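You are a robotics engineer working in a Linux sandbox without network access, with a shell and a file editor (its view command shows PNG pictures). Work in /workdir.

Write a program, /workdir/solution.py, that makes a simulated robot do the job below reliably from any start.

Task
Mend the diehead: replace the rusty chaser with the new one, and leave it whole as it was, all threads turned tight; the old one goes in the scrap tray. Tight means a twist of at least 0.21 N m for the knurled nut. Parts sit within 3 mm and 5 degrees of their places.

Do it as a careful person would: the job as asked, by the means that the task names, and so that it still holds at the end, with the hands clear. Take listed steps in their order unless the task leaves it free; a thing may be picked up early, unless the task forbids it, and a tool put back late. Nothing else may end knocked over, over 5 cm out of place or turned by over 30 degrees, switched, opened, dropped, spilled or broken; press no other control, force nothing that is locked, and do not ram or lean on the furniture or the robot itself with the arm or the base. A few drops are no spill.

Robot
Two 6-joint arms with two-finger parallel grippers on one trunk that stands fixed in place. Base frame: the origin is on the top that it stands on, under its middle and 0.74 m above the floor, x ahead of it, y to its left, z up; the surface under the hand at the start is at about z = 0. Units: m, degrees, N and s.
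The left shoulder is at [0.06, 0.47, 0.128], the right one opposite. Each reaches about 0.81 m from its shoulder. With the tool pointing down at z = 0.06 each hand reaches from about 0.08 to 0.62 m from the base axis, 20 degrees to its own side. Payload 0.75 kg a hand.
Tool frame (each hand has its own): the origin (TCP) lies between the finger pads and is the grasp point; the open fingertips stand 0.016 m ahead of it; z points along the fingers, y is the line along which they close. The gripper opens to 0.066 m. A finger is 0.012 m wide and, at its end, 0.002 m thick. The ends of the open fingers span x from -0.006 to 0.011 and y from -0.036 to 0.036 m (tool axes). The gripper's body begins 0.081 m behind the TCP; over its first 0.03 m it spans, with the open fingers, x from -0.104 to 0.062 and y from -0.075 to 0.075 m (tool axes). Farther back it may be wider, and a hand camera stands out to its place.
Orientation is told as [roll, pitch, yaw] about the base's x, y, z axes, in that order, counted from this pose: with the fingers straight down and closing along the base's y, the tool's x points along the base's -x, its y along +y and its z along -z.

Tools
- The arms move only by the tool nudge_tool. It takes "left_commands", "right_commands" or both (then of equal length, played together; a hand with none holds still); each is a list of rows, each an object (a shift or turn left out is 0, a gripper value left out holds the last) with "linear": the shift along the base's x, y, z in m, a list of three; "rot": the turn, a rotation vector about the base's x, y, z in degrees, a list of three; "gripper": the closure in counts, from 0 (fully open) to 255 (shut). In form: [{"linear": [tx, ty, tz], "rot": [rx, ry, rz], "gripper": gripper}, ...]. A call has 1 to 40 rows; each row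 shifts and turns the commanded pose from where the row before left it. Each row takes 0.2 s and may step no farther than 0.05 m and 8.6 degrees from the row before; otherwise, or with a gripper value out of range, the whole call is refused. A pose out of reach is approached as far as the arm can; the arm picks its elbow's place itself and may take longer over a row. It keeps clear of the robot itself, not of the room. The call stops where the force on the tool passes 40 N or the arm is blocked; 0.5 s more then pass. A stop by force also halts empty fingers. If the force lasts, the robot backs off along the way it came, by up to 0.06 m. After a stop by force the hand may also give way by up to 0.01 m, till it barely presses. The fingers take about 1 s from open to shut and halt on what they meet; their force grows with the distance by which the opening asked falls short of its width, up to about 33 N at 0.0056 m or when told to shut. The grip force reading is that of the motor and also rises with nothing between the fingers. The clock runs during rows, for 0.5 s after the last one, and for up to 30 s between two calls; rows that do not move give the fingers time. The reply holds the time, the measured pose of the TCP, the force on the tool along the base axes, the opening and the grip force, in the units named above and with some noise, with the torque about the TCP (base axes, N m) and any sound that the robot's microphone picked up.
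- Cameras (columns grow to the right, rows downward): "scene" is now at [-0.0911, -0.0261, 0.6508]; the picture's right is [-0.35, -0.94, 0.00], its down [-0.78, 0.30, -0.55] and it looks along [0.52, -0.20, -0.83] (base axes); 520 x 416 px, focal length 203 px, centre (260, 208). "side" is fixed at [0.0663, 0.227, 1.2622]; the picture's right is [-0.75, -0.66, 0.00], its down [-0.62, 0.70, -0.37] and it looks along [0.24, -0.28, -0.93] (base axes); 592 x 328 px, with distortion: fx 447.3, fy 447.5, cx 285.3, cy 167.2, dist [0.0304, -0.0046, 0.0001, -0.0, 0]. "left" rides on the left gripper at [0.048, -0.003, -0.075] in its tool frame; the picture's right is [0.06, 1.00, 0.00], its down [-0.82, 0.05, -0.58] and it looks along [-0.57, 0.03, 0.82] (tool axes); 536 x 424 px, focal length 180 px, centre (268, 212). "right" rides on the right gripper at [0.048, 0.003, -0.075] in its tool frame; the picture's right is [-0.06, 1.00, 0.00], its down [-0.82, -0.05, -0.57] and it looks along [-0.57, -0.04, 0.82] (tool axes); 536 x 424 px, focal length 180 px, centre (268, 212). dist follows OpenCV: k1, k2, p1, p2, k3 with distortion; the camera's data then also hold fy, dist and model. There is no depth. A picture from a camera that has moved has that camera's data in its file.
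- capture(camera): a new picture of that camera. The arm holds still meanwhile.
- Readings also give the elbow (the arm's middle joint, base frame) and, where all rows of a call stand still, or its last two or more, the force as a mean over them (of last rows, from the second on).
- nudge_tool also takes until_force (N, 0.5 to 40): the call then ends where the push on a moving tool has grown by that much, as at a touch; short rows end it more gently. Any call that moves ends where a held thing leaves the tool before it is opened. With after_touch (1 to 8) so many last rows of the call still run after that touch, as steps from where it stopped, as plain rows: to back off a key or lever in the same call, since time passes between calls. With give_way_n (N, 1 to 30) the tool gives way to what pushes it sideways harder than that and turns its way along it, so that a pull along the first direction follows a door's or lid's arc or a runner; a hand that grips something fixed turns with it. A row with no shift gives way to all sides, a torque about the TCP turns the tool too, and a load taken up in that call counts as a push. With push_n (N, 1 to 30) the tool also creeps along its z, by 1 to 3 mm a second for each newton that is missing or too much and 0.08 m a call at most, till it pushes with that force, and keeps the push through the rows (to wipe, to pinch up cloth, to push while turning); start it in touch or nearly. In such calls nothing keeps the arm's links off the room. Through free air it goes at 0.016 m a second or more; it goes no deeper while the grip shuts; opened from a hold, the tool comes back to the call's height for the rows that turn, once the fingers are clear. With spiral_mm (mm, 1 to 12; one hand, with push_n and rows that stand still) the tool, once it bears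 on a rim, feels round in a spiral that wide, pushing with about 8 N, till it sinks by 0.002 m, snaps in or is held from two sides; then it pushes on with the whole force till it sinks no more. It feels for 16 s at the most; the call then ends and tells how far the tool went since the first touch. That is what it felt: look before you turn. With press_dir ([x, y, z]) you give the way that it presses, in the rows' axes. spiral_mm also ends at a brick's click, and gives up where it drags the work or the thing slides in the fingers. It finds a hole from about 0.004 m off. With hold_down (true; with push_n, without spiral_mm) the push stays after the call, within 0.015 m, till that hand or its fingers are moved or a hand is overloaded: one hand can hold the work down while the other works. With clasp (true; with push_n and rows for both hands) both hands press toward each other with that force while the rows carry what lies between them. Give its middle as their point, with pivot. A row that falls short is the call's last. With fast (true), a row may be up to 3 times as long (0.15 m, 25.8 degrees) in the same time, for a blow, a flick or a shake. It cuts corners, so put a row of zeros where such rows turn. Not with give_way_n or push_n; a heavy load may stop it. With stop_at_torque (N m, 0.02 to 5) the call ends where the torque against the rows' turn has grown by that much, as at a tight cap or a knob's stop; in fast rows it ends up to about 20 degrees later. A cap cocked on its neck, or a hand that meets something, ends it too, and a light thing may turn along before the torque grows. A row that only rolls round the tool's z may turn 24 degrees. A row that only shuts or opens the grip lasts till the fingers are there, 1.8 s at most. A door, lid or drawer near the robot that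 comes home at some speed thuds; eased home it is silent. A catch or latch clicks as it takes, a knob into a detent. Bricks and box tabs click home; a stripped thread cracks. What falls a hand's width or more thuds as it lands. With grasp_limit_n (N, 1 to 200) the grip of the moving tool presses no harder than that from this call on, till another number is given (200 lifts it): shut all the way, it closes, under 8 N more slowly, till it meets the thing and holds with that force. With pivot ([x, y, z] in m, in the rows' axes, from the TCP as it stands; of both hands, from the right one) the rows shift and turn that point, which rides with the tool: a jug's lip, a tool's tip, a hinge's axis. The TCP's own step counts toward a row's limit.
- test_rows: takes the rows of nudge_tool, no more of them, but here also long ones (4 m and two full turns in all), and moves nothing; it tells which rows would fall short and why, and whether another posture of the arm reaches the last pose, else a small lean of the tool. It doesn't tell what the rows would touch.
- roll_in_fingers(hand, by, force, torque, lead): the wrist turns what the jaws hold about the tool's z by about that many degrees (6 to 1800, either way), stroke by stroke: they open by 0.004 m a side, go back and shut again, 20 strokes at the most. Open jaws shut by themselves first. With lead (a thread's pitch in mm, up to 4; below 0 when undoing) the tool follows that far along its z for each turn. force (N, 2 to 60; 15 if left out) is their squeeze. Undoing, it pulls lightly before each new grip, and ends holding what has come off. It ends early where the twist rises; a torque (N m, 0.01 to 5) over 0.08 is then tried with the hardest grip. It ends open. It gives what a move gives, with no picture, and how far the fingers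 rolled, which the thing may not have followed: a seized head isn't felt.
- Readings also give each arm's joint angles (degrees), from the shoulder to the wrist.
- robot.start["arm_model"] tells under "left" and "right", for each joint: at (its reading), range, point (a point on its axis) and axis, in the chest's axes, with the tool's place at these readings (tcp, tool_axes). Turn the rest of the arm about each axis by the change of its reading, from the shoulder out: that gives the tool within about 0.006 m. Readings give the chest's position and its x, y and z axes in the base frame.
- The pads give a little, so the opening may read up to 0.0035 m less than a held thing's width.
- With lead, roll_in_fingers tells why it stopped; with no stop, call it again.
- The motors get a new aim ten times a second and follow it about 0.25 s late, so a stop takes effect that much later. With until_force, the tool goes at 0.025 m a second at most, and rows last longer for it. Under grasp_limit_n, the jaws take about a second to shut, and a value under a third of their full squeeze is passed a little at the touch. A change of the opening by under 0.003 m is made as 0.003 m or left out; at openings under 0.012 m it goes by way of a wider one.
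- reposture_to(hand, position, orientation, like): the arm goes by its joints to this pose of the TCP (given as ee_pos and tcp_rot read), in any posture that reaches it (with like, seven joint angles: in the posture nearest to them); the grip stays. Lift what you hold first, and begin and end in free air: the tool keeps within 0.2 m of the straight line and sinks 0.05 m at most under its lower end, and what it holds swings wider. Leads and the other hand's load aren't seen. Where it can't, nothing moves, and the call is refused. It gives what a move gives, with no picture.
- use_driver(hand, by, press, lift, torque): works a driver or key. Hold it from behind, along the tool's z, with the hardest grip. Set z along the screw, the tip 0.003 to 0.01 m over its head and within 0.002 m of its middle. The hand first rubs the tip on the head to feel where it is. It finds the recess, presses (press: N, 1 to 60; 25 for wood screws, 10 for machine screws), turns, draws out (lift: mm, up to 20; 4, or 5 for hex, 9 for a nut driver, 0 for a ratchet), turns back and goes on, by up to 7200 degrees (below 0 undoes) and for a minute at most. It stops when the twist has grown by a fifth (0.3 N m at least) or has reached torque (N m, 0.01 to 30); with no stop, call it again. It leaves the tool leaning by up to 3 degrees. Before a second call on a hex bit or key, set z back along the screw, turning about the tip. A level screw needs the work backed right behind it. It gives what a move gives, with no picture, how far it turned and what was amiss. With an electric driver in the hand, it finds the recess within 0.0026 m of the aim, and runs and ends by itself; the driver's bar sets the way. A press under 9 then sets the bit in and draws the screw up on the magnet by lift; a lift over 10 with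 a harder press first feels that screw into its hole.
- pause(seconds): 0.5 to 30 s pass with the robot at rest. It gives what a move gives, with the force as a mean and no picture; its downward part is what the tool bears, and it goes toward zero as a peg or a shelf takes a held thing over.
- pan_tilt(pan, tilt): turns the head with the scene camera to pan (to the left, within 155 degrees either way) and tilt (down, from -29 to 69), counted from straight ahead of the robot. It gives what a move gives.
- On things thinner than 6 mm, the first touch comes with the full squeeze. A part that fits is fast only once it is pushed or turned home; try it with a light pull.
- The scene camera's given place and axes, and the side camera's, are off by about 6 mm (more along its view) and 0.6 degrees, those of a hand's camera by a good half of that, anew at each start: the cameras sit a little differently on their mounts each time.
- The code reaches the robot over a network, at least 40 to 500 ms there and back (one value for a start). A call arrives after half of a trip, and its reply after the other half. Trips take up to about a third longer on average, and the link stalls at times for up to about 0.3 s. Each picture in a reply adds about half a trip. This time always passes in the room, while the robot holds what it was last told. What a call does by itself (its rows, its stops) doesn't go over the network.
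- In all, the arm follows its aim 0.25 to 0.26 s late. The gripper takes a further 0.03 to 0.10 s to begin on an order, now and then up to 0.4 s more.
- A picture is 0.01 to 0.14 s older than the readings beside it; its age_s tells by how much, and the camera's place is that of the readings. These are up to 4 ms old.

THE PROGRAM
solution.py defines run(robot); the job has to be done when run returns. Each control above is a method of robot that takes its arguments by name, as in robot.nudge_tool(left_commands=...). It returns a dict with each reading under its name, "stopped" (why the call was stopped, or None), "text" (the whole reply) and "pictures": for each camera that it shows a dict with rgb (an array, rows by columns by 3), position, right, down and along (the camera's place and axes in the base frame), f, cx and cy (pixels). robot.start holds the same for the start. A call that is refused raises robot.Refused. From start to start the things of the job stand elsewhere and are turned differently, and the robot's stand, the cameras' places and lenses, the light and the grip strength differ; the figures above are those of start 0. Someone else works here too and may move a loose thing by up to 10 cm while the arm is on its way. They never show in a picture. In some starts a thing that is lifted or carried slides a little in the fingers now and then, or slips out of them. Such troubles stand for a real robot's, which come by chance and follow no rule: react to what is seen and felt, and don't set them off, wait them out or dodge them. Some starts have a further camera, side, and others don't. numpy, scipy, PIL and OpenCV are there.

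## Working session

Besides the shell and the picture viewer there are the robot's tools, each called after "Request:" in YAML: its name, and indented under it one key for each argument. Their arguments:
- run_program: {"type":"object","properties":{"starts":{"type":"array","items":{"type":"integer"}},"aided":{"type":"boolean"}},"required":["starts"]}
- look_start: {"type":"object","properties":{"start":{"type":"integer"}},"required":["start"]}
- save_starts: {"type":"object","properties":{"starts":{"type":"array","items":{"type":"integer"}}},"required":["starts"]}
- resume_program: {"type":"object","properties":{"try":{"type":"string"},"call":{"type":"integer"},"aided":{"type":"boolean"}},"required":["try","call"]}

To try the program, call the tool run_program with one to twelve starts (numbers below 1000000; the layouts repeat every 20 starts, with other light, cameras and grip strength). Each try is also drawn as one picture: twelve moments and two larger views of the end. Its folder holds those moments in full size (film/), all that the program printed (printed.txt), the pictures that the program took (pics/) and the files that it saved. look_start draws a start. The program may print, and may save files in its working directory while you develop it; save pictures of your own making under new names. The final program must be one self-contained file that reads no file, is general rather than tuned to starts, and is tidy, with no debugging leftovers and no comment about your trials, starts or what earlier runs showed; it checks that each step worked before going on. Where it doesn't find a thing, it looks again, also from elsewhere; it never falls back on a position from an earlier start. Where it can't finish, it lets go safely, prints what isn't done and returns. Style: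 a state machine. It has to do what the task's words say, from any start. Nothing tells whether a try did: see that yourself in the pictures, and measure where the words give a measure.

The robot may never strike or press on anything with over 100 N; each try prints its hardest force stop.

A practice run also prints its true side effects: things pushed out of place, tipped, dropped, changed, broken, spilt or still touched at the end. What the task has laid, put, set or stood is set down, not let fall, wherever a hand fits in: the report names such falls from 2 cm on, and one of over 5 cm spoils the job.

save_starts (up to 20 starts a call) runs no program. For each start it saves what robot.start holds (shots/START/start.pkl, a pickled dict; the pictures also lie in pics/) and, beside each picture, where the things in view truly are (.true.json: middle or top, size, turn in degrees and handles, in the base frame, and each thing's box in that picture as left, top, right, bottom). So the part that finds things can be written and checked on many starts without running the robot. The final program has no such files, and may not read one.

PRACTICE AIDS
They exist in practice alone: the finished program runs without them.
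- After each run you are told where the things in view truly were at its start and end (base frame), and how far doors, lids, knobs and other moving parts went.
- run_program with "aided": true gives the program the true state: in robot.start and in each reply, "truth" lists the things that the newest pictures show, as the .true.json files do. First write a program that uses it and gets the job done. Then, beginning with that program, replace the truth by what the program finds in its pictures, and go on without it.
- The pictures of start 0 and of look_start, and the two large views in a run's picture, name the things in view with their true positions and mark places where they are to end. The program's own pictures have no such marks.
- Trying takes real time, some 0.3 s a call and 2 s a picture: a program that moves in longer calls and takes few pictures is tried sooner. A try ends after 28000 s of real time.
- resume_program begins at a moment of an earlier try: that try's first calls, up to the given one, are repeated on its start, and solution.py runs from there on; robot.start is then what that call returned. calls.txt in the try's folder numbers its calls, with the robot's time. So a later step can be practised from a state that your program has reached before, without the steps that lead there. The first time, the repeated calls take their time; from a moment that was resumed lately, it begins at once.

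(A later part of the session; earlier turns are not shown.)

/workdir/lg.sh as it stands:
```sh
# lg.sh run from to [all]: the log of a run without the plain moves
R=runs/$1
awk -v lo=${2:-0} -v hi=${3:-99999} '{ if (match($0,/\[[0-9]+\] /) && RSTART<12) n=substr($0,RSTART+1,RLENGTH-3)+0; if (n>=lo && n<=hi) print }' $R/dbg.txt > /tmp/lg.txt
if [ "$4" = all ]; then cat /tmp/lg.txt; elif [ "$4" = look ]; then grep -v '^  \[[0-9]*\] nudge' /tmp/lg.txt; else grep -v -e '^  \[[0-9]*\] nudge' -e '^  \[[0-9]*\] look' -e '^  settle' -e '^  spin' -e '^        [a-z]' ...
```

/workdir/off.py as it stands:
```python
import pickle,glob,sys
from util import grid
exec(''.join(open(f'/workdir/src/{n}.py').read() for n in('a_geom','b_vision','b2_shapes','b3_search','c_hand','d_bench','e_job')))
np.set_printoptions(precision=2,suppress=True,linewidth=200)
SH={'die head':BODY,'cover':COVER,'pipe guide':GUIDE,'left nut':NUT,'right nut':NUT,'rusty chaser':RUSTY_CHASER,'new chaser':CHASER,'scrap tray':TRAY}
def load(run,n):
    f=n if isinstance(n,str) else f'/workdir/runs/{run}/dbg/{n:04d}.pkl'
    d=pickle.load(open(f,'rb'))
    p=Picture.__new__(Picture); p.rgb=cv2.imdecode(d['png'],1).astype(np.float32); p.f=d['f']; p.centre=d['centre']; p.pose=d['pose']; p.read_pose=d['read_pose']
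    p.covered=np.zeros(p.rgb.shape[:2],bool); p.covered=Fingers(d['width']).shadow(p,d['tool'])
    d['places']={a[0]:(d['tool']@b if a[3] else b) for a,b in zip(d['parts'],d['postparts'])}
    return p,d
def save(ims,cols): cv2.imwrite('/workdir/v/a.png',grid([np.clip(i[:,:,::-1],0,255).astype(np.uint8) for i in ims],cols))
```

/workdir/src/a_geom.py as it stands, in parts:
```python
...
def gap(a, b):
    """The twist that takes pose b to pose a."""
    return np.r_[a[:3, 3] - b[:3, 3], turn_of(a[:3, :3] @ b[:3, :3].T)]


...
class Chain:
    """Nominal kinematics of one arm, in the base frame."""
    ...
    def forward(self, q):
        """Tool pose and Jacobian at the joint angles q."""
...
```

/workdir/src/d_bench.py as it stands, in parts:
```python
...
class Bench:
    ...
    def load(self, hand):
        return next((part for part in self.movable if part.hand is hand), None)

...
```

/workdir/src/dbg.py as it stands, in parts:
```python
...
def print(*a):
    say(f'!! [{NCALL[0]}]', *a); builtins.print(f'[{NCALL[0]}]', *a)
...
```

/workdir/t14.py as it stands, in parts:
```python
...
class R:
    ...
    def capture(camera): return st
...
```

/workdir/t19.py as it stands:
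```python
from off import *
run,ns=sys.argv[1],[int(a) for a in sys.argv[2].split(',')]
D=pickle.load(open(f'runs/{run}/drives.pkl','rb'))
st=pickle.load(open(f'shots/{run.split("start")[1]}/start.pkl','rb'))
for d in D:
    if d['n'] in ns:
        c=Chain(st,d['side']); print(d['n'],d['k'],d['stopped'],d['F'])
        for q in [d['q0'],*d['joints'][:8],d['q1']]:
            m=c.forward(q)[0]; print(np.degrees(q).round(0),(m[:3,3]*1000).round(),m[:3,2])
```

Request:
resume_program:
  try: "027_start0"
  call: 511

```text
start 0: the program ran to its end; ended at 1462 s after 13 calls; force stops 1, the hardest at 40 N; side effects: dh cover is still touched; picture: runs/030_start0/film.png
truly, at the start (base frame, m): chaser middle [0.381, -0.091, 0.045], turned -45.0 degrees; chaser middle [0.381, -0.043, 0.045], turned 45.0 degrees; new chaser middle [0.265, -0.078, 0.015], turned -21.0 degrees; die head cover middle [0.357, -0.067, 0.07], turned -90.0 degrees; pipe guide middle [0.357, -0.067, 0.077], turned -90.0 degrees; knurled nut middle [0.357, -0.022, 0.086], turned -90.0 degrees; knurled nut middle [0.357, -0.112, 0.086], turned -90.0 degrees; scrap tray top [0.405, -0.219, 0.004], turned 15.0 degrees; stop rod middle [0.424, 0.15, 0.059], turned -90.0 degrees; taper shank middle [0.337, 0.19, 0.047], turned -90.0 degrees; planet pin middle [0.25, 0.135, 0.036], turned -90.0 degrees; planet pin middle [0.25, 0.182, 0.036], turned -90.0 degrees; sun gear spindle middle [0.424, 0.23, 0.058], turned -90.0 degrees; scrap tray middle [0.405, -0.219, 0.015], turned 15.0 degrees; planet pin middle [0.25, 0.229, 0.036], turned -90.0 degrees; blue banded die middle [0.27, -0.36, 0.011], turned -90.0 degrees
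truly, at the end (base frame, m): chaser middle [0.38, -0.091, 0.045], turned -45.0 degrees; chaser middle [0.381, -0.043, 0.045], turned 45.0 degrees; new chaser middle [0.265, -0.078, 0.015], turned -21.0 degrees; chaser middle [0.333, -0.091, 0.045], turned -135.0 degrees; die head cover middle [0.453, -0.103, 0.044], turned -75.0 degrees; pipe guide middle [0.246, -0.203, 0.014], turned -90.0 degrees; knurled nut middle [0.156, -0.158, 0.02], turned 29.0 degrees; knurled nut middle [0.16, -0.258, 0.02], turned 32.0 degrees; rusty chaser middle [0.333, -0.043, 0.045], turned 135.0 degrees; scrap tray top [0.405, -0.219, 0.004], turned 15.0 degrees; scrap tray middle [0.405, -0.219, 0.015], turned 15.0 degrees; die head leaflet middle [0.66, -0.129, 0.133], turned -96.0 degrees; flanged bush middle [0.25, 0.396, 0.021], turned -90.0 degrees; thrust collar middle [0.25, 0.338, 0.016], turned -90.0 degrees; rod buffer middle [0.25, 0.282, 0.023], turned -90.0 degrees; planet pin middle [0.25, 0.229, 0.036], turned -90.0 degrees
1449.4 [0.4635, -0.076, 0.1695] [41.4, 45.8, 0.0, 30.4, 8.3, 99.3, -150.3] [-7.3, -6.1, -7.3] None
[0, -3, 0, 0, 0, 0] 1450.3 [0.463, -0.0765, 0.1779] [41.4, 45.7, 0.0, 28.8, 8.2, 100.4, -150.2] [3.4, 2.5, -5.6] None
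[0, -3, 0, 0, 0, 0] 1451.2 [0.4626, -0.0775, 0.1829] [41.4, 44.9, 0.0, 29.4, 8.1, 100.1, -150.2] [12.5, 11.4, -5.3] None
[0, -3, 0, 0, 0, 0] 1452.4 [0.4626, -0.0775, 0.1825] [41.4, 44.9, 0.0, 29.5, 8.2, 100.0, -150.2] [0.8, 0.1, -4.7] stopped in row 1 (right hand): the arm was blocked; the commanded pose is now the measured one
[0, -3, 0, 0, 0, 0] 1453.3 [0.4598, -0.0801, 0.1643] [41.4, 44.4, 0.0, 33.8, 8.1, 98.3, -150.4] [17.8, 16.1, -1.6] None
[0, -3, 0, 0, 0, 0] 1454.5 [0.4575, -0.0826, 0.1437] [41.4, 44.6, 0.0, 37.4, 8.0, 96.7, -150.6] [2.1, 1.6, -2.4] stopped in row 1 (right hand): the force on the tool passed its limit at 40 N (the readings are from after the stop); the commanded pose is now the measured one
[0, 3, 0, 0, 0, 0] 1455.4 [0.4645, -0.077, 0.1139] [41.4, 52.8, 0.0, 27.6, 8.1, 101.6, -150.2] [-5.6, -5.5, -5.7] None
[0, 3, 0, 0, 0, 0] 1456.2 [0.468, -0.074, 0.0935] [41.4, 59.3, 0.0, 19.0, 8.2, 105.7, -149.3] [-4.9, -3.3, -5.7] None
[0, 3, 0, 0, 0, 0] 1457.2 [0.4689, -0.0734, 0.0855] [41.4, 61.8, 0.0, 15.6, 8.2, 107.2, -149.2] [-1.6, -2.4, -4.4] None
[0, 3, 0, 0, 0, 0] 1458.1 [0.4693, -0.0733, 0.0747] [41.4, 64.3, 0.0, 12.9, 8.3, 108.3, -149.0] [0.6, 0.9, -4.2] None
[0, 3, 0, 0, 0, 0] 1459.0 [0.4689, -0.0733, 0.0731] [41.4, 64.2, 0.0, 13.3, 8.3, 108.1, -149.0] [1.1, -0.3, -3.4] None
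[0, -4, 7, 0, -3, 0] 1459.8 [0.4609, -0.0801, 0.0559] [41.3, 57.8, 0.0, 29.5, 8.1, 100.4, -149.6] [8.2, 6.4, -4.0] None
[0, -4, 7, 0, -3, 0] 1460.7 [0.4533, -0.0871, 0.0575] [41.3, 52.4, 0.0, 39.5, 8.1, 95.5, -150.1] [9.2, 6.6, -4.7] None
[0, -4, 7, 0, -3, 0] 1461.6 [0.4531, -0.1012, 0.0593] [40.2, 48.0, 0.0, 47.5, 8.0, 91.2, -149.8] [11.7, 8.0, -4.5] None
```

```bash
cd /workdir && W=200 sh lg.sh 027_start17 266 275 all | head -20; python3 t19.py 027_start17 272,273 | head -24
```

```text
  [266] nudge 1  t=669.7 r [0.3639, -0.0191, 0.0817] [-3.3, 5.1, 88.0] F[3.2, 3.2, 5.3] M[-0.2, 0.39, 0.05] w=0.0528 g=33.3
  * [266] hold cover right [ 0.8 -0.  24.6] [0.2 0. ] w=0.0528 g=33.3 q=[ 58.  45.  49.  -5.  89. -30.]
  [267] nudge 8  t=672.3 r [0.3626, -0.0202, 0.0981] [-2.9, 6.0, 87.8] F[-0.1, -0.9, -6.4] M[0.06, -0.1, -0.03] w=0.0528 g=32.6
  [268] nudge 4  t=674.0 r [0.3636, -0.0194, 0.1036] [-2.9, 5.4, 87.6] F[0.5, 1.7, -7.1] M[0.06, -0.06, 0.0] w=0.0528 g=33.1
  [269] look r [ -0.   0. 106.] d [ 0.  -0.4  0.1] [-0.1 -0.  -0. ] diehe:40/41 cover:106/108
       held cover slide [ 0.1 -0.2  0.1] [ 0.1 -0.3  0.1] | err [-0.  0. -1.] Tyaw -90.0 Ttilt 0
  * [270] spot cover base [  76. -160.] yaw -0
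  [271] nudge 12  t=678.9 r [0.0963, -0.1595, 0.1207] [-5.9, 2.1, 90.0] F[0.2, 3.6, -4.8] M[-0.1, 0.04, -0.01] w=0.0528 g=32.9
  [272] nudge 4  t=680.6 r [0.091, -0.1602, 0.0617] [-4.6, 3.0, 90.8] F[0.4, -0.2, -3.1] M[-0.1, -0.04, 0.01] w=0.0528 g=33.2
  [273] look r [-278. -146.   63.] d [ 0. -0.  0.] [ 0. -0. -0.] diehe:0/0 cover:103/108
       held cover slide [ 0.1 -0.1  0. ] [ 0.1 -0.4  0.2] | err [ 2. -7. -1.] Tyaw -89.0 Ttilt 0
  [274] nudge 5  t=683.2 r [0.0901, -0.1611, 0.0306] [-4.0, 3.1, 91.1] F[-0.2, 0.8, -2.6] M[-0.09, -0.03, -0.03] w=0.0528 g=33.0
  settle 0 [-1.3  0.1 -0.3] [-0.1  0.1 -0.1]
  [275] nudge 8  t=685.7 r [0.092, -0.1608, 0.0219] [-4.2, 3.0, 91.9] F[-0.7, -2.9, 12.4] M[-0.14, 0.36, -0.01] w=0.0528 g=32.6
  * let_go cover [ 0.   0.  -0.9] [ 0.  -0.2  0. ] [-0.7, -2.9, 12.4]
272 {'opening': None} None [0.4, -0.2, -3.1]
[ 87.  -4. 116.  -6.  70.  -1.] [  96. -159.  121.] [ 0.1  -0.04 -0.99]
[ 87.  -2. 118.  -6.  67.  -1.] [  95. -160.  102.] [ 0.1  -0.04 -0.99]
[ 87.  -0. 120.  -6.  63.  -1.] [  94. -160.   82.] [ 0.09 -0.05 -1.  ]
[ 87.   2. 121.  -5.  60.  -1.] [  92. -160.   63.] [ 0.08 -0.05 -1.  ]
[ 87.   2. 121.  -6.  60.  -1.] [  91. -160.   62.] [ 0.08 -0.05 -1.  ]
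```

```bash
cd /workdir && cat src/a_geom.py > solution.py && cat >> solution.py <<'EOF'
import pickle
def run(robot):
    st=pickle.load(open('/workdir/shots/17/start.pkl','rb'))
    d=[d for d in pickle.load(open('/workdir/runs/027_start17/drives.pkl','rb')) if d['n']==271][0]
    c=Chain(st,'right')
    def show(r): print(r['t'],r['right_ee_pos'],r['right_joint angles'],r['right_contact_force'],r['stopped']); return r
    r=show(robot.start)
    P=[c.forward(q)[0] for q in [d['q0'],*d['joints']]]
    rows=[]
    for a,b in zip(P,P[1:]):
        g=gap(b,a); rows.append({'linear':g[:3].tolist(),'rot':np.degrees(g[3:]).tolist()})
    print(np.degrees(d['joints'][:3]).round(1))
    back=[{k:[-x for x in v] for k,v in r.items()} for r in rows]
    show(robot.nudge_tool(right_commands=[{'linear':[0,0,0.01]}]*2))
    for n in (1,2,3):
        show(robot.nudge_tool(right_commands=rows[:n]))
        show(robot.pause(seconds=1))
        show(robot.nudge_tool(right_commands=back[:n][::-1]))
EOF
```

```text
(no output)
```

Request:
resume_program:
  try: "027_start17"
  call: 270

```text
start 17: the program ran to its end; ended at 690 s after 10 calls; force stops 0; side effects: dh cover is still touched; picture: runs/031_start17/film.png
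truly, at the start (base frame, m): chaser middle [0.381, 0.007, 0.045], turned 45.0 degrees; new chaser middle [0.481, -0.005, 0.015], turned -18.0 degrees; die head cover middle [0.357, -0.017, 0.07], turned -90.0 degrees; pipe guide middle [0.357, -0.017, 0.077], turned -90.0 degrees; knurled nut middle [0.357, 0.028, 0.086], turned -90.0 degrees; knurled nut middle [0.357, -0.062, 0.086], turned -90.0 degrees; scrap tray top [0.439, -0.195, 0.004], turned -81.0 degrees; planet pin middle [0.25, 0.185, 0.036], turned -90.0 degrees; stop rod middle [0.424, 0.2, 0.059], turned -90.0 degrees; planet pin middle [0.25, 0.232, 0.036], turned -90.0 degrees; taper shank middle [0.337, 0.24, 0.047], turned -90.0 degrees; scrap tray middle [0.439, -0.195, 0.015], turned -81.0 degrees; planet pin middle [0.25, 0.279, 0.036], turned -90.0 degrees; blue banded die middle [0.27, -0.31, 0.011], turned -90.0 degrees; red banded die middle [0.344, -0.31, 0.007], turned -90.0 degrees; blue ringed tap middle [0.337, -0.394, 0.064], turned -90.0 degrees
truly, at the end (base frame, m): chaser middle [0.381, 0.007, 0.045], turned 45.0 degrees; new chaser middle [0.481, -0.005, 0.015], turned -18.0 degrees; chaser middle [0.333, -0.041, 0.045], turned -135.0 degrees; die head cover middle [0.359, -0.018, 0.134], turned -90.0 degrees; pipe guide middle [0.292, -0.165, 0.014], turned -93.0 degrees; knurled nut middle [0.136, 0.155, 0.02], turned -6.0 degrees; knurled nut middle [0.191, -0.159, 0.02], turned 29.0 degrees; rusty chaser middle [0.333, 0.007, 0.045], turned 135.0 degrees; scrap tray top [0.439, -0.195, 0.004], turned -81.0 degrees; rod buffer middle [0.25, 0.332, 0.023], turned -90.0 degrees; planet pin middle [0.25, 0.279, 0.036], turned -90.0 degrees; thrust collar middle [0.25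, 0.388, 0.016], turned -90.0 degrees; flanged bush middle [0.25, 0.446, 0.021], turned -90.0 degrees; stop rod middle [0.424, 0.2, 0.059], turned -90.0 degrees; scrap tray middle [0.439, -0.195, 0.015], turned -81.0 degrees; planet pin middle [0.25, 0.232, 0.036], turned -90.0 degrees
675.3 [0.3638, -0.0193, 0.1038] [57.9, 45.1, 0.0, 44.0, -5.2, 94.2, -30.0] [1.5, 1.4, -7.6] None
[[ 59.5  37.9  57.   -5.2  88.4 -28.5]
 [ 61.2  32.   67.   -5.3  84.2 -26.9]
 [ 63.   27.   75.4  -5.3  80.8 -25. ]]
676.8 [0.3647, -0.0179, 0.1291] [57.9, 45.6, 0.0, 38.2, -5.3, 98.9, -30.3] [-0.7, -0.7, -5.7] None
677.9 [0.341, -0.0291, 0.1322] [59.5, 37.8, 0.0, 51.7, -5.3, 92.9, -28.8] [4.3, 8.0, -2.6] None
679.8 [0.3406, -0.0292, 0.1319] [59.5, 37.8, 0.0, 51.9, -5.3, 92.8, -28.8] [4.8, 7.6, -3.0] None
681.0 [0.3652, -0.019, 0.1438] [57.9, 43.8, 0.0, 38.7, -5.4, 98.5, -30.4] [-4.4, -6.7, -7.8] None
682.3 [0.3168, -0.0423, 0.136] [61.2, 31.3, 0.0, 62.3, -5.5, 88.6, -27.2] [3.4, 6.5, -4.0] None
684.2 [0.3164, -0.0431, 0.1347] [61.2, 31.2, 0.0, 62.7, -5.5, 88.5, -27.2] [3.9, 7.2, -3.6] None
685.5 [0.3662, -0.0195, 0.1451] [57.7, 43.6, 0.0, 38.7, -5.4, 98.5, -30.3] [-4.1, -6.2, -6.8] None
687.0 [0.293, -0.0549, 0.1382] [63.1, 25.9, 0.0, 70.9, -5.6, 85.3, -25.3] [2.2, 6.5, -4.4] None
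688.9 [0.2927, -0.0557, 0.1367] [63.1, 25.8, 0.0, 71.2, -5.7, 85.1, -25.2] [3.0, 6.4, -4.2] None
690.3 [0.366, -0.0185, 0.146] [57.9, 43.9, 0.0, 38.0, -5.5, 98.9, -30.2] [-5.0, -6.3, -7.5] None
```

```bash
cd /workdir && cat src/a_geom.py > solution.py && cat >> solution.py <<'EOF'
import pickle
def run(robot):
    st=pickle.load(open('/workdir/shots/0/start.pkl','rb'))
    c=Chain(st,'right')
    def show(r): print(r['t'],r['right_ee_pos'],r['right_joint angles'],r['right_contact_force'],r['right_moment'],r['stopped']); return r
    r=show(robot.start); print(r['left_ee_pos'])
    q=np.radians(r['right_joint angles'])[Chain.JOINTS]-np.radians([0,1.8,1.5,0,0,0])
    def go(dq,n=1):
        nonlocal q
        rows=[]
        for k in range(n):
            m=q+np.radians(dq)/n; g=gap(c.forward(m)[0],c.forward(q)[0]); q=m
            rows.append({'linear':g[:3].tolist(),'rot':np.degrees(g[3:]).tolist()})
        print(dq,end=' '); show(robot.nudge_tool(right_commands=rows))
    go([0,-4,7,0,-3,0])
    cv2.imwrite('/workdir/v/a.png',cv2.resize(robot.capture(camera='scene')['pictures']['scene']['rgb'][:300,220:,::-1],None,fx=3,fy=3))
    go([0,4,-7,0,3,0])
    go([0,0,0,0,0,100],13)
    go([0,-4,7,0,-3,0])
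    go([0,4,-7,0,3,0])
    go([15,0,0,0,0,0],5)
    go([0,-4,7,0,-3,0])
EOF
```

```text
(no output)
```

Request:
resume_program:
  try: "027_start0"
  call: 511

```text
start 0: the program ran to its end; ended at 1459 s after 8 calls; force stops 0; side effects: dh cover is still touched; picture: runs/032_start0/film.png
truly, at the start (base frame, m): chaser middle [0.381, -0.091, 0.045], turned -45.0 degrees; chaser middle [0.381, -0.043, 0.045], turned 45.0 degrees; new chaser middle [0.265, -0.078, 0.015], turned -21.0 degrees; die head cover middle [0.357, -0.067, 0.07], turned -90.0 degrees; pipe guide middle [0.357, -0.067, 0.077], turned -90.0 degrees; knurled nut middle [0.357, -0.022, 0.086], turned -90.0 degrees; knurled nut middle [0.357, -0.112, 0.086], turned -90.0 degrees; scrap tray top [0.405, -0.219, 0.004], turned 15.0 degrees; stop rod middle [0.424, 0.15, 0.059], turned -90.0 degrees; taper shank middle [0.337, 0.19, 0.047], turned -90.0 degrees; planet pin middle [0.25, 0.135, 0.036], turned -90.0 degrees; planet pin middle [0.25, 0.182, 0.036], turned -90.0 degrees; sun gear spindle middle [0.424, 0.23, 0.058], turned -90.0 degrees; scrap tray middle [0.405, -0.219, 0.015], turned 15.0 degrees; planet pin middle [0.25, 0.229, 0.036], turned -90.0 degrees; blue banded die middle [0.27, -0.36, 0.011], turned -90.0 degrees
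truly, at the end (base frame, m): chaser middle [0.381, -0.091, 0.045], turned -45.0 degrees; chaser middle [0.381, -0.043, 0.045], turned 45.0 degrees; new chaser middle [0.265, -0.078, 0.015], turned -21.0 degrees; chaser middle [0.333, -0.091, 0.045], turned -135.0 degrees; die head cover middle [0.346, 0.008, 0.137], turned -156.0 degrees; pipe guide middle [0.246, -0.203, 0.014], turned -90.0 degrees; knurled nut middle [0.156, -0.158, 0.02], turned 29.0 degrees; knurled nut middle [0.16, -0.258, 0.02], turned 32.0 degrees; rusty chaser middle [0.333, -0.043, 0.045], turned 135.0 degrees; scrap tray top [0.405, -0.219, 0.004], turned 15.0 degrees; stop rod middle [0.424, 0.15, 0.059], turned -90.0 degrees; planet pin middle [0.25, 0.135, 0.036], turned -90.0 degrees; taper shank middle [0.337, 0.19, 0.047], turned -90.0 degrees; flanged bush middle [0.25, 0.396, 0.021], turned -90.0 degrees; thrust collar middle [0.25, 0.338, 0.016], turned -90.0 degrees; planet pin middle [0.25, 0.182, 0.036], turned -90.0 degrees
1449.4 [0.4632, -0.0762, 0.1699] [41.5, 46.0, 0.0, 29.9, 8.1, 99.7, -150.2] [-7.3, -6.1, -7.3] [0.1, -0.06, -0.02] None
[0.2549, 0.3594, 0.2413]
[0, -4, 7, 0, -3, 0] 1450.3 [0.4585, -0.0795, 0.1412] [41.5, 45.7, 0.0, 35.8, 8.1, 97.1, -150.2] [12.4, 10.6, -3.7] [-0.1, 0.01, 0.02] None
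[0, 4, -7, 0, 3, 0] 1451.5 [0.4632, -0.076, 0.1699] [41.5, 46.2, 0.0, 29.4, 8.2, 100.0, -149.9] [-5.5, -4.9, -6.7] [0.02, -0.05, -0.02] None
[0, 0, 0, 0, 0, 100] 1454.9 [0.4647, -0.0756, 0.151] [40.9, 44.5, 0.0, 36.4, 9.5, 94.7, -51.2] [5.2, 4.3, -4.5] [0.0, 0.05, -0.01] None
[0, -4, 7, 0, -3, 0] 1455.7 [0.4589, -0.0805, 0.1553] [40.9, 41.6, 0.0, 40.9, 9.5, 93.0, -51.0] [7.4, 7.2, -2.7] [-0.09, 0.06, 0.02] None
[0, 4, -7, 0, 3, 0] 1456.6 [0.4632, -0.0775, 0.1692] [40.9, 42.1, 0.0, 37.4, 9.4, 94.2, -50.9] [-6.1, -5.8, -6.3] [0.06, -0.05, -0.03] None
[15, 0, 0, 0, 0, 0] 1458.3 [0.3461, 0.0154, 0.1643] [56.1, 43.3, 0.0, 36.2, 9.5, 95.1, -51.0] [3.0, 4.5, -2.7] [-0.09, 0.02, 0.05] None
[0, -4, 7, 0, -3, 0] 1459.2 [0.3446, 0.0089, 0.1554] [55.9, 41.4, 0.0, 41.3, 9.5, 92.7, -50.9] [6.1, 7.9, -3.0] [-0.09, 0.07, 0.03] None
```

View /workdir/v/a.png

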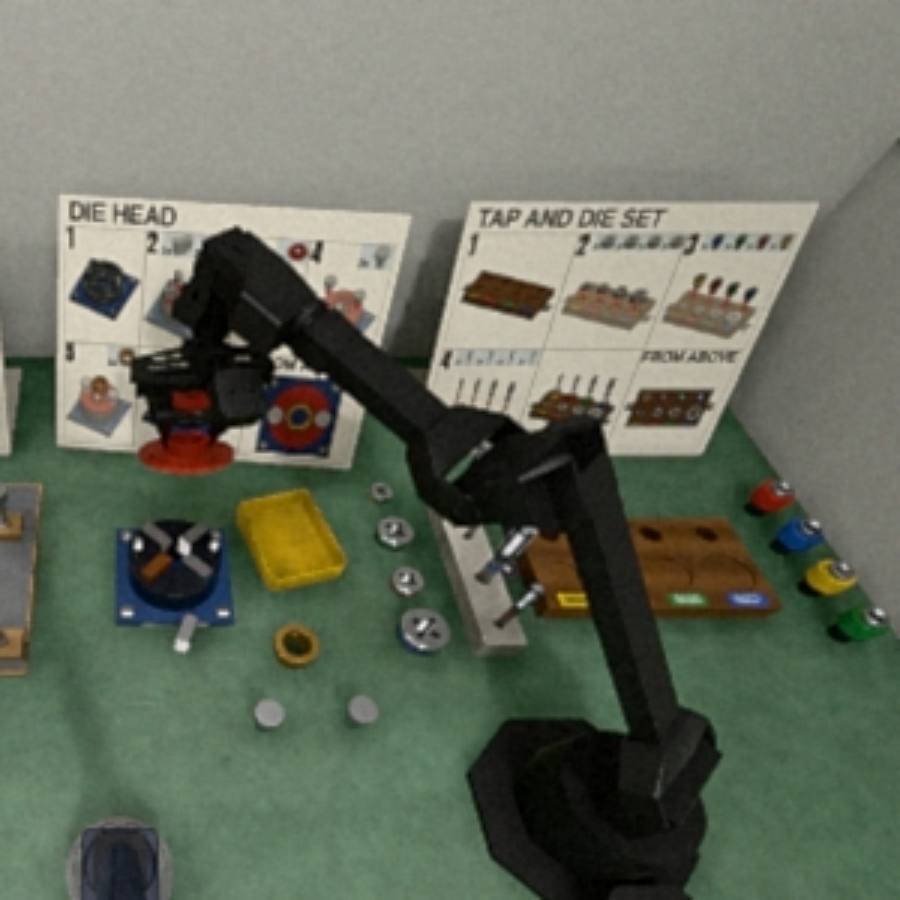

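```bash
cd /workdir && W=210 sh lg.sh 027_start1 324 800 | grep -v -e '^CK' -e 'seek ' -e 'locate ' -e 'survey' | head -70; W=200 sh lg.sh 027_start1 409 414 all
```

```text
!! [324] scrap_rusty_chaser: the rusty chaser has left the fingers
!! [324] LOST rusty chaser last [-22.  25.] [([-30.0, 15.0, 53.0], 154.0, 90)]
  * [328] sits rusty chaser False
  * [348] examine True rusty chaser mid [-32.  15.  56.] tilt 88 z [-0.4  -0.91  0.04] x [-0.9   0.4   0.18] seated False | err [-2. -0.  3.] Tyaw 154.0 Ttilt 90
  * [350] plan_rescue left grip 2 slant 11 -> place [-275.  165.    7.] tilt 90 slant 0
  * [364] hold rusty chaser left [20.7  0.   8.8] [-57.3   0. ] w=0.0365 g=32.8 q=[ 59.  52.  39.   5.  96. -56.]
  * let_go rusty chaser [0.  0.  2.5] [-0.2  0.3  0. ] [-1.8, 6.2, 22.8]
  * [404] examine True rusty chaser mid [-292.  172.    8.] tilt 89 z [ 0.8  -0.6   0.02] x [0.6 0.8 0. ] seated False | err [-2.  1.  0.] Tyaw 60.0 Ttilt 90
  * [407] plan_rescue left grip 2 slant 53 -> place [-109.  117.    0.] tilt 0 slant 36
  STOP [413] stopped in row 2 (left hand): the force on the tool passed its limit at 52 N (the readings are from after the stop); the commanded pose is now the measured one [0.3, 1.3, 1.3] [-0.01, -0.14, 0.04]
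!! [413] scrap_rusty_chaser: the left hand was stopped: stopped in row 2 (left hand): the force on the tool passed its limit at 52 N (the readings are from after the stop); the commanded pose is now the measure
!! [415] LOST rusty chaser last [-304.  181.] [([-289.0, 171.0, 7.0], 60.0, 90)]
  * [444] examine True rusty chaser mid [-291.  172.    8.] tilt 89 z [ 0.76 -0.65  0.01] x [0.65 0.76 0.02] seated False | err [-2.  1.  0.] Tyaw 60.0 Ttilt 90
  * [447] plan_rescue left grip 2 slant 5 -> place [-278.  252.    7.] tilt 90 slant 6
  * [456] hold rusty chaser left [-15.6   0.   11.7] [57.  0.] w=0.035 g=33.1 q=[  88.    9.  122.    1.   52. -136.]
  * let_go rusty chaser [ 0.   0.  -0.4] [-0.8  0.   0. ] [0.1, 11.8, 37.8]
  * [497] examine True rusty chaser mid [-260.  251.    7.] tilt 90 z [-0.99 -0.14  0.  ] x [-0.14  0.99 -0.  ] seated False | err [-1. -0.  0.] Tyaw 90.0 Ttilt 90
  * [500] plan_rescue left grip 2 slant 54 -> place [-109.  117.    0.] tilt 0 slant 36
  * [507] hold rusty chaser left [-7.6  0.  28.2] [33.8  0. ] w=0.035 g=33.4 q=[119.  17. 133. -45.  73. 155.]
  * let_go rusty chaser [0. 0. 1.] [ 0.  -0.6 -0. ] [-1.6, -0.3, 10.5]
  * [543] confirm rusty chaser True [-106.3  119.3]
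  * [543] examine True rusty chaser mid [-106.  119.   15.] tilt 0 z [0. 0. 1.] x [ 0.86 -0.5   0.  ] seated False | err [-0.  0.  0.] Tyaw -31.0 Ttilt 0
  * [551] hold rusty chaser left [ 3.6  0.  36.3] [-0.1  0. ] w=0.0133 g=32.9 q=[ 64.  20. 100.  -2.  58.  31.]
  * [554] spot rusty chaser base [156. -36.] yaw -31
  * let_go rusty chaser [0.  0.  0.8] [-0.2 -0.2 -0. ] [1.0, -0.7, 3.6]
  * [580] hold rusty chaser right [ 2.2  0.  35.4] [0.3 0. ] w=0.0133 g=32.3 q=[ 79.  24.  94.  -1.  61. -71.]
  * let_go rusty chaser [0.  0.  2.4] [ 0.4 -0.2  0. ] [-3.2, -3.8, 16.0]
  * [600] greyness 0.0
  * [605] greyness 0.9704217314720154
  * [620] hold new chaser left [ 2.4  0.  35.4] [0.1 0. ] w=0.0133 g=33.0 q=[46. 35. 75. -2. 68. 88.]
  STOP [623] stopped in row 3 (left hand): the held thing left the tool; the commanded pose is now the measured one [-0.7, 0.6, -1.1] [-0.08, -0.13, 0.04]
!! [623] fit_new_chaser: the left hand was stopped: stopped in row 3 (left hand): the held thing left the tool; the commanded pose is now the measured one
!! [623] LOST new chaser last [ 57. 127.] [([56.0, 127.0, 41.0], -137.0, 0)]
  * [653] examine True new chaser mid [ 43. 119.   7.] tilt 89 z [ 0.55 -0.83  0.01] x [0.83 0.55 0.01] seated False | err [0. 1. 0.] Tyaw 33.0 Ttilt 90
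  * [656] plan_rescue left grip 2 slant 1 -> place [-275.  165.    7.] tilt 90 slant 0
  * [663] hold new chaser left [20.8  0.  12.4] [-57.3   0. ] w=0.035 g=33.1 q=[49. 37. 76. -2. 66. -9.]
  * let_go new chaser [0.  0.  0.8] [-0.4 -0.2 -0. ] [0.6, 4.3, 14.9]
  * [703] examine True new chaser mid [-287.  171.    7.] tilt 90 z [-0.86  0.51  0.01] x [-0.51 -0.86  0.01] seated False | err [-2.  1.  0.] Tyaw -120.0 Ttilt 90
  * [706] plan_rescue left grip 2 slant 6 -> place [-240.  256.    7.] tilt 90 slant 6
  * [713] hold new chaser left [20.3  0.   7.7] [-57.   0.] w=0.035 g=33.1 q=[  87.    8.  123.    5.   50. -130.]
  STOP [717] stopped in row 7 (left hand): the held thing left the tool; the commanded pose is now the measured one [0.0, -3.0, 0.1] [-0.01, -0.06, -0.04]
     >> heard: thud
!! [717] fit_new_chaser: the left hand was stopped: stopped in row 7 (left hand): the held thing left the tool; the commanded pose is now the measured one
!! [717] LOST new chaser last [-240.  255.] [([-285.0, 170.0, 36.0], -120.0, 90)]
  * [738] examine True new chaser mid [-345.  246.   15.] tilt 180 z [-0.  0. -1.] x [ 0.86  0.51 -0.  ] seated False | err [-2.  0.  0.] Tyaw 30.0 Ttilt 180
  * [740] plan_rescue left grip 1 slant 48 -> place [-116.  104.   18.] tilt 90 slant 42
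     >> left hand out of reach, approached as far as the arm can: row 1 (row 1: the arm would meet the robot's body; short by 0.004 m and 1.0 degrees)
  * [756] hold new chaser left [-11.2   0.   -7.2] [42.7  0. ] w=0.0137 g=32.1 q=[  66.    1.  156.   73.   49. -150.]
  * let_go new chaser [ 0.   0.  -2.8] [-0.  -0.2  0. ] [-0.1, 0.5, 0.7]
  * [788] examine True new chaser mid [-107.  118.   18.] tilt 90 z [ 0.44  0.9  -0.  ] x [-0.01  0.01  1.  ] seated False | err [-0.  1.  0.] Tyaw -120.0 Ttilt 90
  * [790] plan_rescue left grip 1 slant 18 -> place [-280.  159.   18.] tilt 90 slant 18
  * [797] hold new chaser left [-13.3   0.    0.5] [54.5  0. ] w=0.0137 g=32.5 q=[ 71.  28.  92. -16.  71. -41.]
  [409] nudge 6  t=927.1 l [0.0738, 0.1462, 0.0542] [-1.2, -50.6, 141.6] F[0.3, -1.3, 1.4] M[0.04, 0.1, -0.03] w=0.0517 g=0.1
  [410] look l [-282.  164.   59.] d [-0. -0.  0.] [-0.  0. -0.] diehe:0/0
  [411] nudge 2  t=928.5 l [0.0737, 0.1463, 0.0379] [-0.5, -51.0, 141.0] F[0.9, -0.5, 0.4] M[0.09, 0.03, -0.05] w=0.0517 g=0.2
  settle 1 [-0.3 -0.2 -0.7] [-0.   0.3 -0.1]
  [412] nudge 6  t=930.4 l [0.0692, 0.1459, 0.0271] [-5.7, -51.1, 147.5] F[-4.4, 4.2, 27.9] M[0.44, -1.44, 0.24] w=0.0521 g=1.1
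  [413] nudge 2  t=931.5 l [0.0694, 0.1451, 0.0268] [-6.6, -50.8, 148.8] F[0.3, 1.3, 1.3] M[-0.01, -0.14, 0.04] w=0.0517 g=0.4
  STOP [413] stopped in row 2 (left hand): the force on the tool passed its limit at 52 N (the readings are from after the stop); the commanded pose is now the measured one [0.3, 1.3, 1.3] [-0.01, -0.
!! [413] scrap_rusty_chaser: the left hand was stopped: stopped in row 2 (left hand): the force on the tool passed its limit at 52 N (the readings are from after the stop); the commanded pose is now t
  [414] nudge 1  t=932.3 r [0.2318, -0.3624, 0.2378] [-0.6, -1.5, 31.9] F[-1.3, 0.0, -1.1] M[-0.05, 0.06, -0.01] w=0.0 g=24.4
```

```bash
cd /workdir && W=170 sh lg.sh 027_start2 522 1100 | grep -v -e '^CK' -e 'seek ' -e 'locate ' -e 'survey' -e 'held' | head -50
```

```text
!! [522] fit_nuts: the left nut isn't where it was
!! [522] LOST left nut last [-209.  178.] [([-182.0, 244.0, 13.0], -18.0, 76), ([-191.0, -141.0, 20.0], 35.0, 0)]
  * [544] examine True left nut mid [-184.  245.   13.] tilt 76 z [0.36 0.9  0.24] x [-0.09 -0.22  0.97] seated False | err [-2.  1. -0.] Tyaw -18.0 Ttilt 76
  * [547] plan_rescue left grip 1 slant 2 -> place [-280.  189.    8.] tilt 76 slant 2
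  * let_go left nut [0.  0.  0.1] [-0.6 -0.1 -0. ] [0.5, 3.7, 14.7]
  * [587] examine True left nut mid [-264.  179.   13.] tilt 77 z [ 0.82 -0.53  0.23] x [-0.19  0.12  0.97] seated False | err [-1.  1. -0.] Tyaw -116.0 Ttilt 75
  * [589] plan_rescue left grip 1 slant 7 -> place [-324.  179.    8.] tilt 76 slant 8
  * let_go left nut [ 0.   0.  -0.1] [ 0. -0.  0.] [1.4, 4.7, 17.2]
  * [629] examine True left nut mid [-342.  187.   12.] tilt 76 z [-0.97  0.08  0.25] x [ 0.24 -0.02  0.97] seated False | err [-0.  1.  0.] Tyaw 98.0 Ttilt 76
  * [632] plan_rescue left grip 1 slant 8 -> place [-282.  243.    8.] tilt 76 slant 8
  * let_go left nut [ 0.   0.  -1.8] [-0.2 -0.  -0. ] [-1.8, 4.8, 20.3]
  * [672] examine True left nut mid [-262.  243.   12.] tilt 76 z [0.97 0.02 0.25] x [-0.25 -0.01  0.97] seated False | err [0. 1. 0.] Tyaw -76.0 Ttilt 76
  * [675] plan_rescue left grip 1 slant 2 -> place [-282.  171.    8.] tilt 76 slant 2
  * let_go left nut [0.  0.  0.2] [-0.4 -0.1 -0. ] [0.3, 3.7, 18.2]
  * [717] examine True left nut mid [-263.  170.   12.] tilt 76 z [0.97 0.03 0.24] x [-0.24 -0.01  0.97] seated False | err [-1.  0.  0.] Tyaw -76.0 Ttilt 76
  * [719] plan_rescue left grip 1 slant 2 -> place [-286.  251.    8.] tilt 76 slant 2
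  * let_go left nut [ 0.   0.  -0.4] [-0.3  0.3 -0. ] [-1.3, 5.7, 20.1]
  * [764] examine True left nut mid [-267.  251.   13.] tilt 76 z [ 0.97 -0.06  0.24] x [-0.24  0.02  0.97] seated False | err [-1.  2.  1.] Tyaw -77.0 Ttilt 76
  * [767] plan_rescue left grip 1 slant 2 -> place [-284.  185.    8.] tilt 76 slant 2
  * let_go left nut [0.  0.  0.1] [-0.1 -0.1 -0. ] [-1.4, 4.2, 13.7]
!! [785] fit_nuts: the left nut can't be stood up
!! [785] LOST left nut last [-283.  183.] [([-267.0, 174.0, 52.0], -104.0, 76), ([-191.0, -141.0, 20.0], 35.0, 0)]
  * [806] examine True left nut mid [-266.  174.   13.] tilt 76 z [ 0.9  -0.37  0.24] x [-0.23  0.09  0.97] seated False | err [-0.  1.  1.] Tyaw -105.0 Ttilt 76
  * [808] plan_rescue left grip 1 slant 2 -> place [-282.  259.    8.] tilt 76 slant 2
  * let_go left nut [ 0.   0.  -0.5] [ 0.   0.2 -0. ] [-1.4, 5.4, 18.5]
  * [849] examine True left nut mid [-264.  260.   12.] tilt 76 z [0.97 0.03 0.24] x [-0.24 -0.01  0.97] seated False | err [0. 1. 0.] Tyaw -80.0 Ttilt 76
  * [852] plan_rescue left grip 1 slant 2 -> place [-284.  189.    8.] tilt 76 slant 2
  * let_go left nut [ 0.   0.  -0.1] [-0.4 -0.3 -0. ] [0.0, 3.2, 10.6]
  * [896] examine True left nut mid [-265.  183.   12.] tilt 76 z [ 0.86 -0.45  0.24] x [-0.22  0.11  0.97] seated False | err [-1. -0. -0.] Tyaw -111.0 Ttilt 76
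  * [898] plan_rescue left grip 2 slant 2 -> place [-263.  248.    8.] tilt 76 slant 2
  * let_go left nut [ 0.   0.  -0.8] [-0.2  0.1 -0. ] [-1.6, 5.7, 22.4]
  * [944] examine True left nut mid [-264.  266.   13.] tilt 76 z [-0.05  0.97  0.24] x [ 0.01 -0.24  0.97] seated False | err [-2. -0.  1.] Tyaw 6.0 Ttilt 76
  * [947] plan_rescue left grip 1 slant 8 -> place [-284.  189.    8.] tilt 76 slant 8
  * let_go left nut [ 0.   0.  -0.2] [-0.5 -0.2  0. ] [-1.0, 4.9, 17.3]
  * [989] examine True left nut mid [-267.  177.   12.] tilt 76 z [ 0.8  -0.55  0.25] x [-0.2   0.14  0.97] seated False | err [-2. -0.  0.] Tyaw -115.0 Ttilt 76
  * [992] plan_rescue left grip 1 slant 28 -> place [-211.  251.    0.] tilt 0 slant 48
  * let_go left nut [0.  0.  1.4] [-0.2 -0.7 -0. ] [-5.1, 3.6, 19.3]
  * [1038] confirm left nut True [-209.6  250. ]
  * [1038] examine True left nut mid [-210.  250.   20.] tilt 0 z [0. 0. 1.] x [ 0.4  -0.92  0.  ] seated False | err [0. 1. 0.] Tyaw -65.0 Ttilt 0
  * [1060] dip [ 0.7 44.2 76.2][ 0.4 -0.1][-1.0, 1.7, -1.0]
  * [1062] dip [ 0.9 45.7 73.7][1.2 1.6][3.2, -5.1, -8.9]
  * [1063] dip [ 1.1 45.9 73.9][1.6 1.9][2.3, -5.2, -14.2]
  * [1064] dip [ 1.1 45.8 73.9][1.8 2.1][-2.4, 3.1, -5.0]
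```

```bash
cd /workdir && W=170 sh lg.sh 027_start3 488 745 | grep -v -e '^CK' -e 'seek ' -e 'locate ' -e 'survey' -e STOP | head -60
```

```text
!! [488] remove_cover: the fingers didn't close on the cover
!! [488] LOST cover last [110.  22.] [([112.0, 23.0, 33.0], -82.0, 23)]
  * [513] confirm cover True [126.4  30. ]
  * [513] examine True cover mid [126.  30.  10.] tilt 0 z [0. 0. 1.] x [0.97 0.24 0.  ] seated False | err [-2. -0. -6.] Tyaw -77.0 Ttilt 5
  * [522] hold rusty chaser left [ 3.   0.  34.3] [0.2 0. ] w=0.0132 g=32.8 q=[59. 20. 95. -0. 65. 16.]
  * [525] spot rusty chaser base [160. -16.] yaw 135
  * let_go rusty chaser [0.  0.  0.9] [-0.1 -0.1 -0. ] [-0.8, 2.1, 11.0]
  * [545] hold rusty chaser right [ 2.9  0.  36.6] [-0.1  0. ] w=0.0132 g=32.8 q=[ 78.  29.  85.  -1.  65. 125.]
  * let_go rusty chaser [ 0.   0.  -0.2] [ 0.1 -0.5 -0. ] [-1.0, -0.6, 10.8]
  * [564] greyness 0.8639626502990723
  * [569] greyness 0.12787456810474396
  * [580] hold new chaser left [ 3.4  0.  34. ] [0.2 0. ] w=0.0132 g=33.0 q=[ 75.  21. 100.  -0.  59.  60.]
  * [590] dip [-24.   23.5  38.9][-0.7  0.8][-1.9, 3.2, -1.3]
  * let_go new chaser [ 0.3 -0.1  0. ] [-0.3 -0.2  0.1] [0.6, -0.6, 10.3]
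  * [595] sits new chaser True
     >> left hand out of reach, approached as far as the arm can: row 1 (row 1: the arm can't take that pose from this posture; short by 0.0 m and 4.0 degrees)
!! [636] fit_cover: the left hand was stopped: stopped in row 2 (left hand): the force on the tool passed its limit at 40 N (the readings are from after the stop); the co
!! [663] fit_cover: the left hand was stopped: stopped in row 2 (left hand): the force on the tool passed its limit at 43 N (the readings are from after the stop); the co
!! [679] fit_cover: the left hand was stopped: stopped in row 2 (left hand): the force on the tool passed its limit at 42 N (the readings are from after the stop); the co
  * [698] hold cover left [ 0.4  0.  26.8] [-0.2  0. ] w=0.0535 g=33.0 q=[ 46.  37.  73.  -0.  69. -32.]
       held cover slide [-0.4 -0.   4.3] [ 0.  -1.2  0. ] | err [-1.  6. -6.] Tyaw -71.0 Ttilt 9
       held cover slide [0.8 0.  2.5] [-0.   2.7 -0.1] | err [-0.  6. -1.] Tyaw -81.0 Ttilt 12
       held cover slide [-3.8  1.3  4.1] [-0.7 -4.5 -0.2] | err [ 1.  1. -2.] Tyaw -82.0 Ttilt 4
  * [710] dip [ 1.4 -1.  77.5][ 0.2 -0.9][-2.3, 5.2, 10.6]
  * [711] wiggle [ 3.2 -3.2 76.3][ 0.3 -0.8][0.4, 0.5, 13.1]
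  * [712] wiggle [ 3.2 -3.  75.8][ 0.2 -0.7][1.0, -2.3, 10.7]
       held cover slide [-3.6 -0.1  0.5] [ 0.  -0.9 -0. ] | err [-1. -0. -0.] Tyaw -83.0 Ttilt 1
       held cover slide [-0.3 -0.  -0.1] [-0.   0.7 -0. ] | err [-1. -0.  0.] Tyaw -82.0 Ttilt 0
  * [718] dip [ 0.2 -0.6 75.5][0.4 0.2][-2.1, 2.9, 3.8]
  * [719] wiggle [ 1.7 -2.6 75.4][0.5 0.1][0.0, -1.0, 8.2]
  * [720] wiggle [ 1.8 -3.1 75.3][0.5 0.1][0.3, -0.8, 8.4]
!! [720] fit_cover: the cover doesn't go into its seat
  * [722] spot cover base [  8. 256.] yaw -0
       held cover slide [-0.3 -0.1 -0.6] [ 0.   0.4 -0.1] | err [-0. -0.  0.] Tyaw -83.0 Ttilt 1
  * let_go cover [ 0.   0.  -0.5] [-0.4 -0.1  0. ] [2.1, 6.9, 17.7]
  * [738] hold cover left [ 1.   0.  25.6] [-0.1  0. ] w=0.0527 g=32.4 q=[104. -12. 145.  -0.  45.  24.]
       held cover slide [ 0.2 -0.1  0.1] [-0.  -0.4 -0.3] | err [-0.  1. -0.] Tyaw -83.0 Ttilt 0
       held cover slide [ 0.2 -0.   0.2] [ 0.  -0.3 -0.3] | err [-0.  0. -0.] Tyaw -89.0 Ttilt 1
       held cover slide [ 0.2 -0.1  0.2] [ 0.  -0.3 -0.3] | err [-0. -0. -0.] Tyaw -90.0 Ttilt 0
```

```bash
cd /workdir && cat t14.py; ls runs/027_start2/pics | grep scene.png | tr '\n' ' '; ls runs/027_start2/ck; python3 - <<'EOF'
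import pickle,numpy as np
st=pickle.load(open('/workdir/shots/2/start.pkl','rb'))
print(st['arm_model']['left']['range'])
import cv2,glob
fs=sorted(glob.glob('/workdir/runs/027_start2/pics/*scene.png'))
im=cv2.imread(fs[-5]); print(fs[-5])
cv2.imwrite('/workdir/v/a.png',cv2.resize(im[110:330,60:460],None,fx=3,fy=3,interpolation=cv2.INTER_CUBIC))
EOF
```

```text
from off import *
import time
st=pickle.load(open('shots/17/start.pkl','rb'))
class R:
    start=st; Refused=Exception
    def capture(camera): return st
job=Job(R); job.link.origin=upright(.357,-.017); job.retire=lambda h:None
job.guide.pose=upright(0.289-.357,-0.165+.017); job.guide.seated=False; job.new.pose=upright(0.124,0.012,0,np.radians(-18)); job.tray.pose=upright(.439-.357,-.195+.017,0,np.radians(-81))
def lying(shape,c,tilt,head):
    p=frame(turn((0,0,np.radians(head)))@turn((0,np.radians(tilt),0)),c)@inverse(shape.middle)
    return p
def test(part,pose,label):
    part.lost=True; part.seated=False; keep=part.pose
    part.pose=pose if part.shape.period else pose@upright(0,0,0,heading(pose[2])); t=time.time()
    n=len(job.rescues(part,job.clutter(job.overview())))
    try:
        h,g,tool,place=job.plan_rescue(part)
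        print(label,n,h.side,'grip',part.grips.index(g),'slant %.0f'%(180-np.degrees(tilt_of(part.pose@tool))),'tcp',((part.pose@tool)[:3,3]*1000).round(),'-> place',(place[:3,3]*1000).round(),'tilt %.0f slant %.0f'%(np.degrees(tilt_of(place)),180-np.degrees(tilt_of(place@tool))),'%.0fs'%(time.time()-t))
    except Trouble as e: print(label,n,e,'%.0fs'%(time.time()-t))
    part.pose=keep
if __name__=='__main__':
    n=job.nuts[0]
    for c,t,h in (((.004,.004,.07),149,-133),((.006,.004,.069),152,-135),((-.002,.004,.07),148,-45),((-.004,.006,.068),153,-46)): test(n,lying(NUT,c,t,h),f'bore {t} {h}')
    test(n,lying(NUT,(-.1,.1,.02),180,0),'upside')
    for h in range(0,360,60): test(n,lying(NUT,(-.03,.11,.0125),76,h),f'lying {h}')
000_scene.png 005_scene.png 006_scene.png 083_scene.png 1009_scene.png 1054_scene.png 191_scene.png 280_scene.png 303_scene.png 406_scene.png 460_scene.png 600_scene.png 643_scene.png 687_scene.png 731_scene.png 776_scene.png 825_scene.png 867_scene.png 912_scene.png 959_scene.png 0000.pkl
0005.pkl
0051.pkl
0074.pkl
0249.pkl
0271.pkl
0274.pkl
0296.pkl
0307.pkl
0326.pkl
0455.pkl
0464.pkl
0489.pkl
0517.pkl
0522.pkl
0785.pkl
1038.pkl
1277.pkl
1304.pkl
1316.pkl
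[[-175.0, 175.0], [-104.0, 70.0], [0.0, 0.0], [2.0, 178.0], [-175.0, 175.0], [-105.0, 126.0], [-175.0, 175.0]]
/workdir/runs/027_start2/pics/776_scene.png
```

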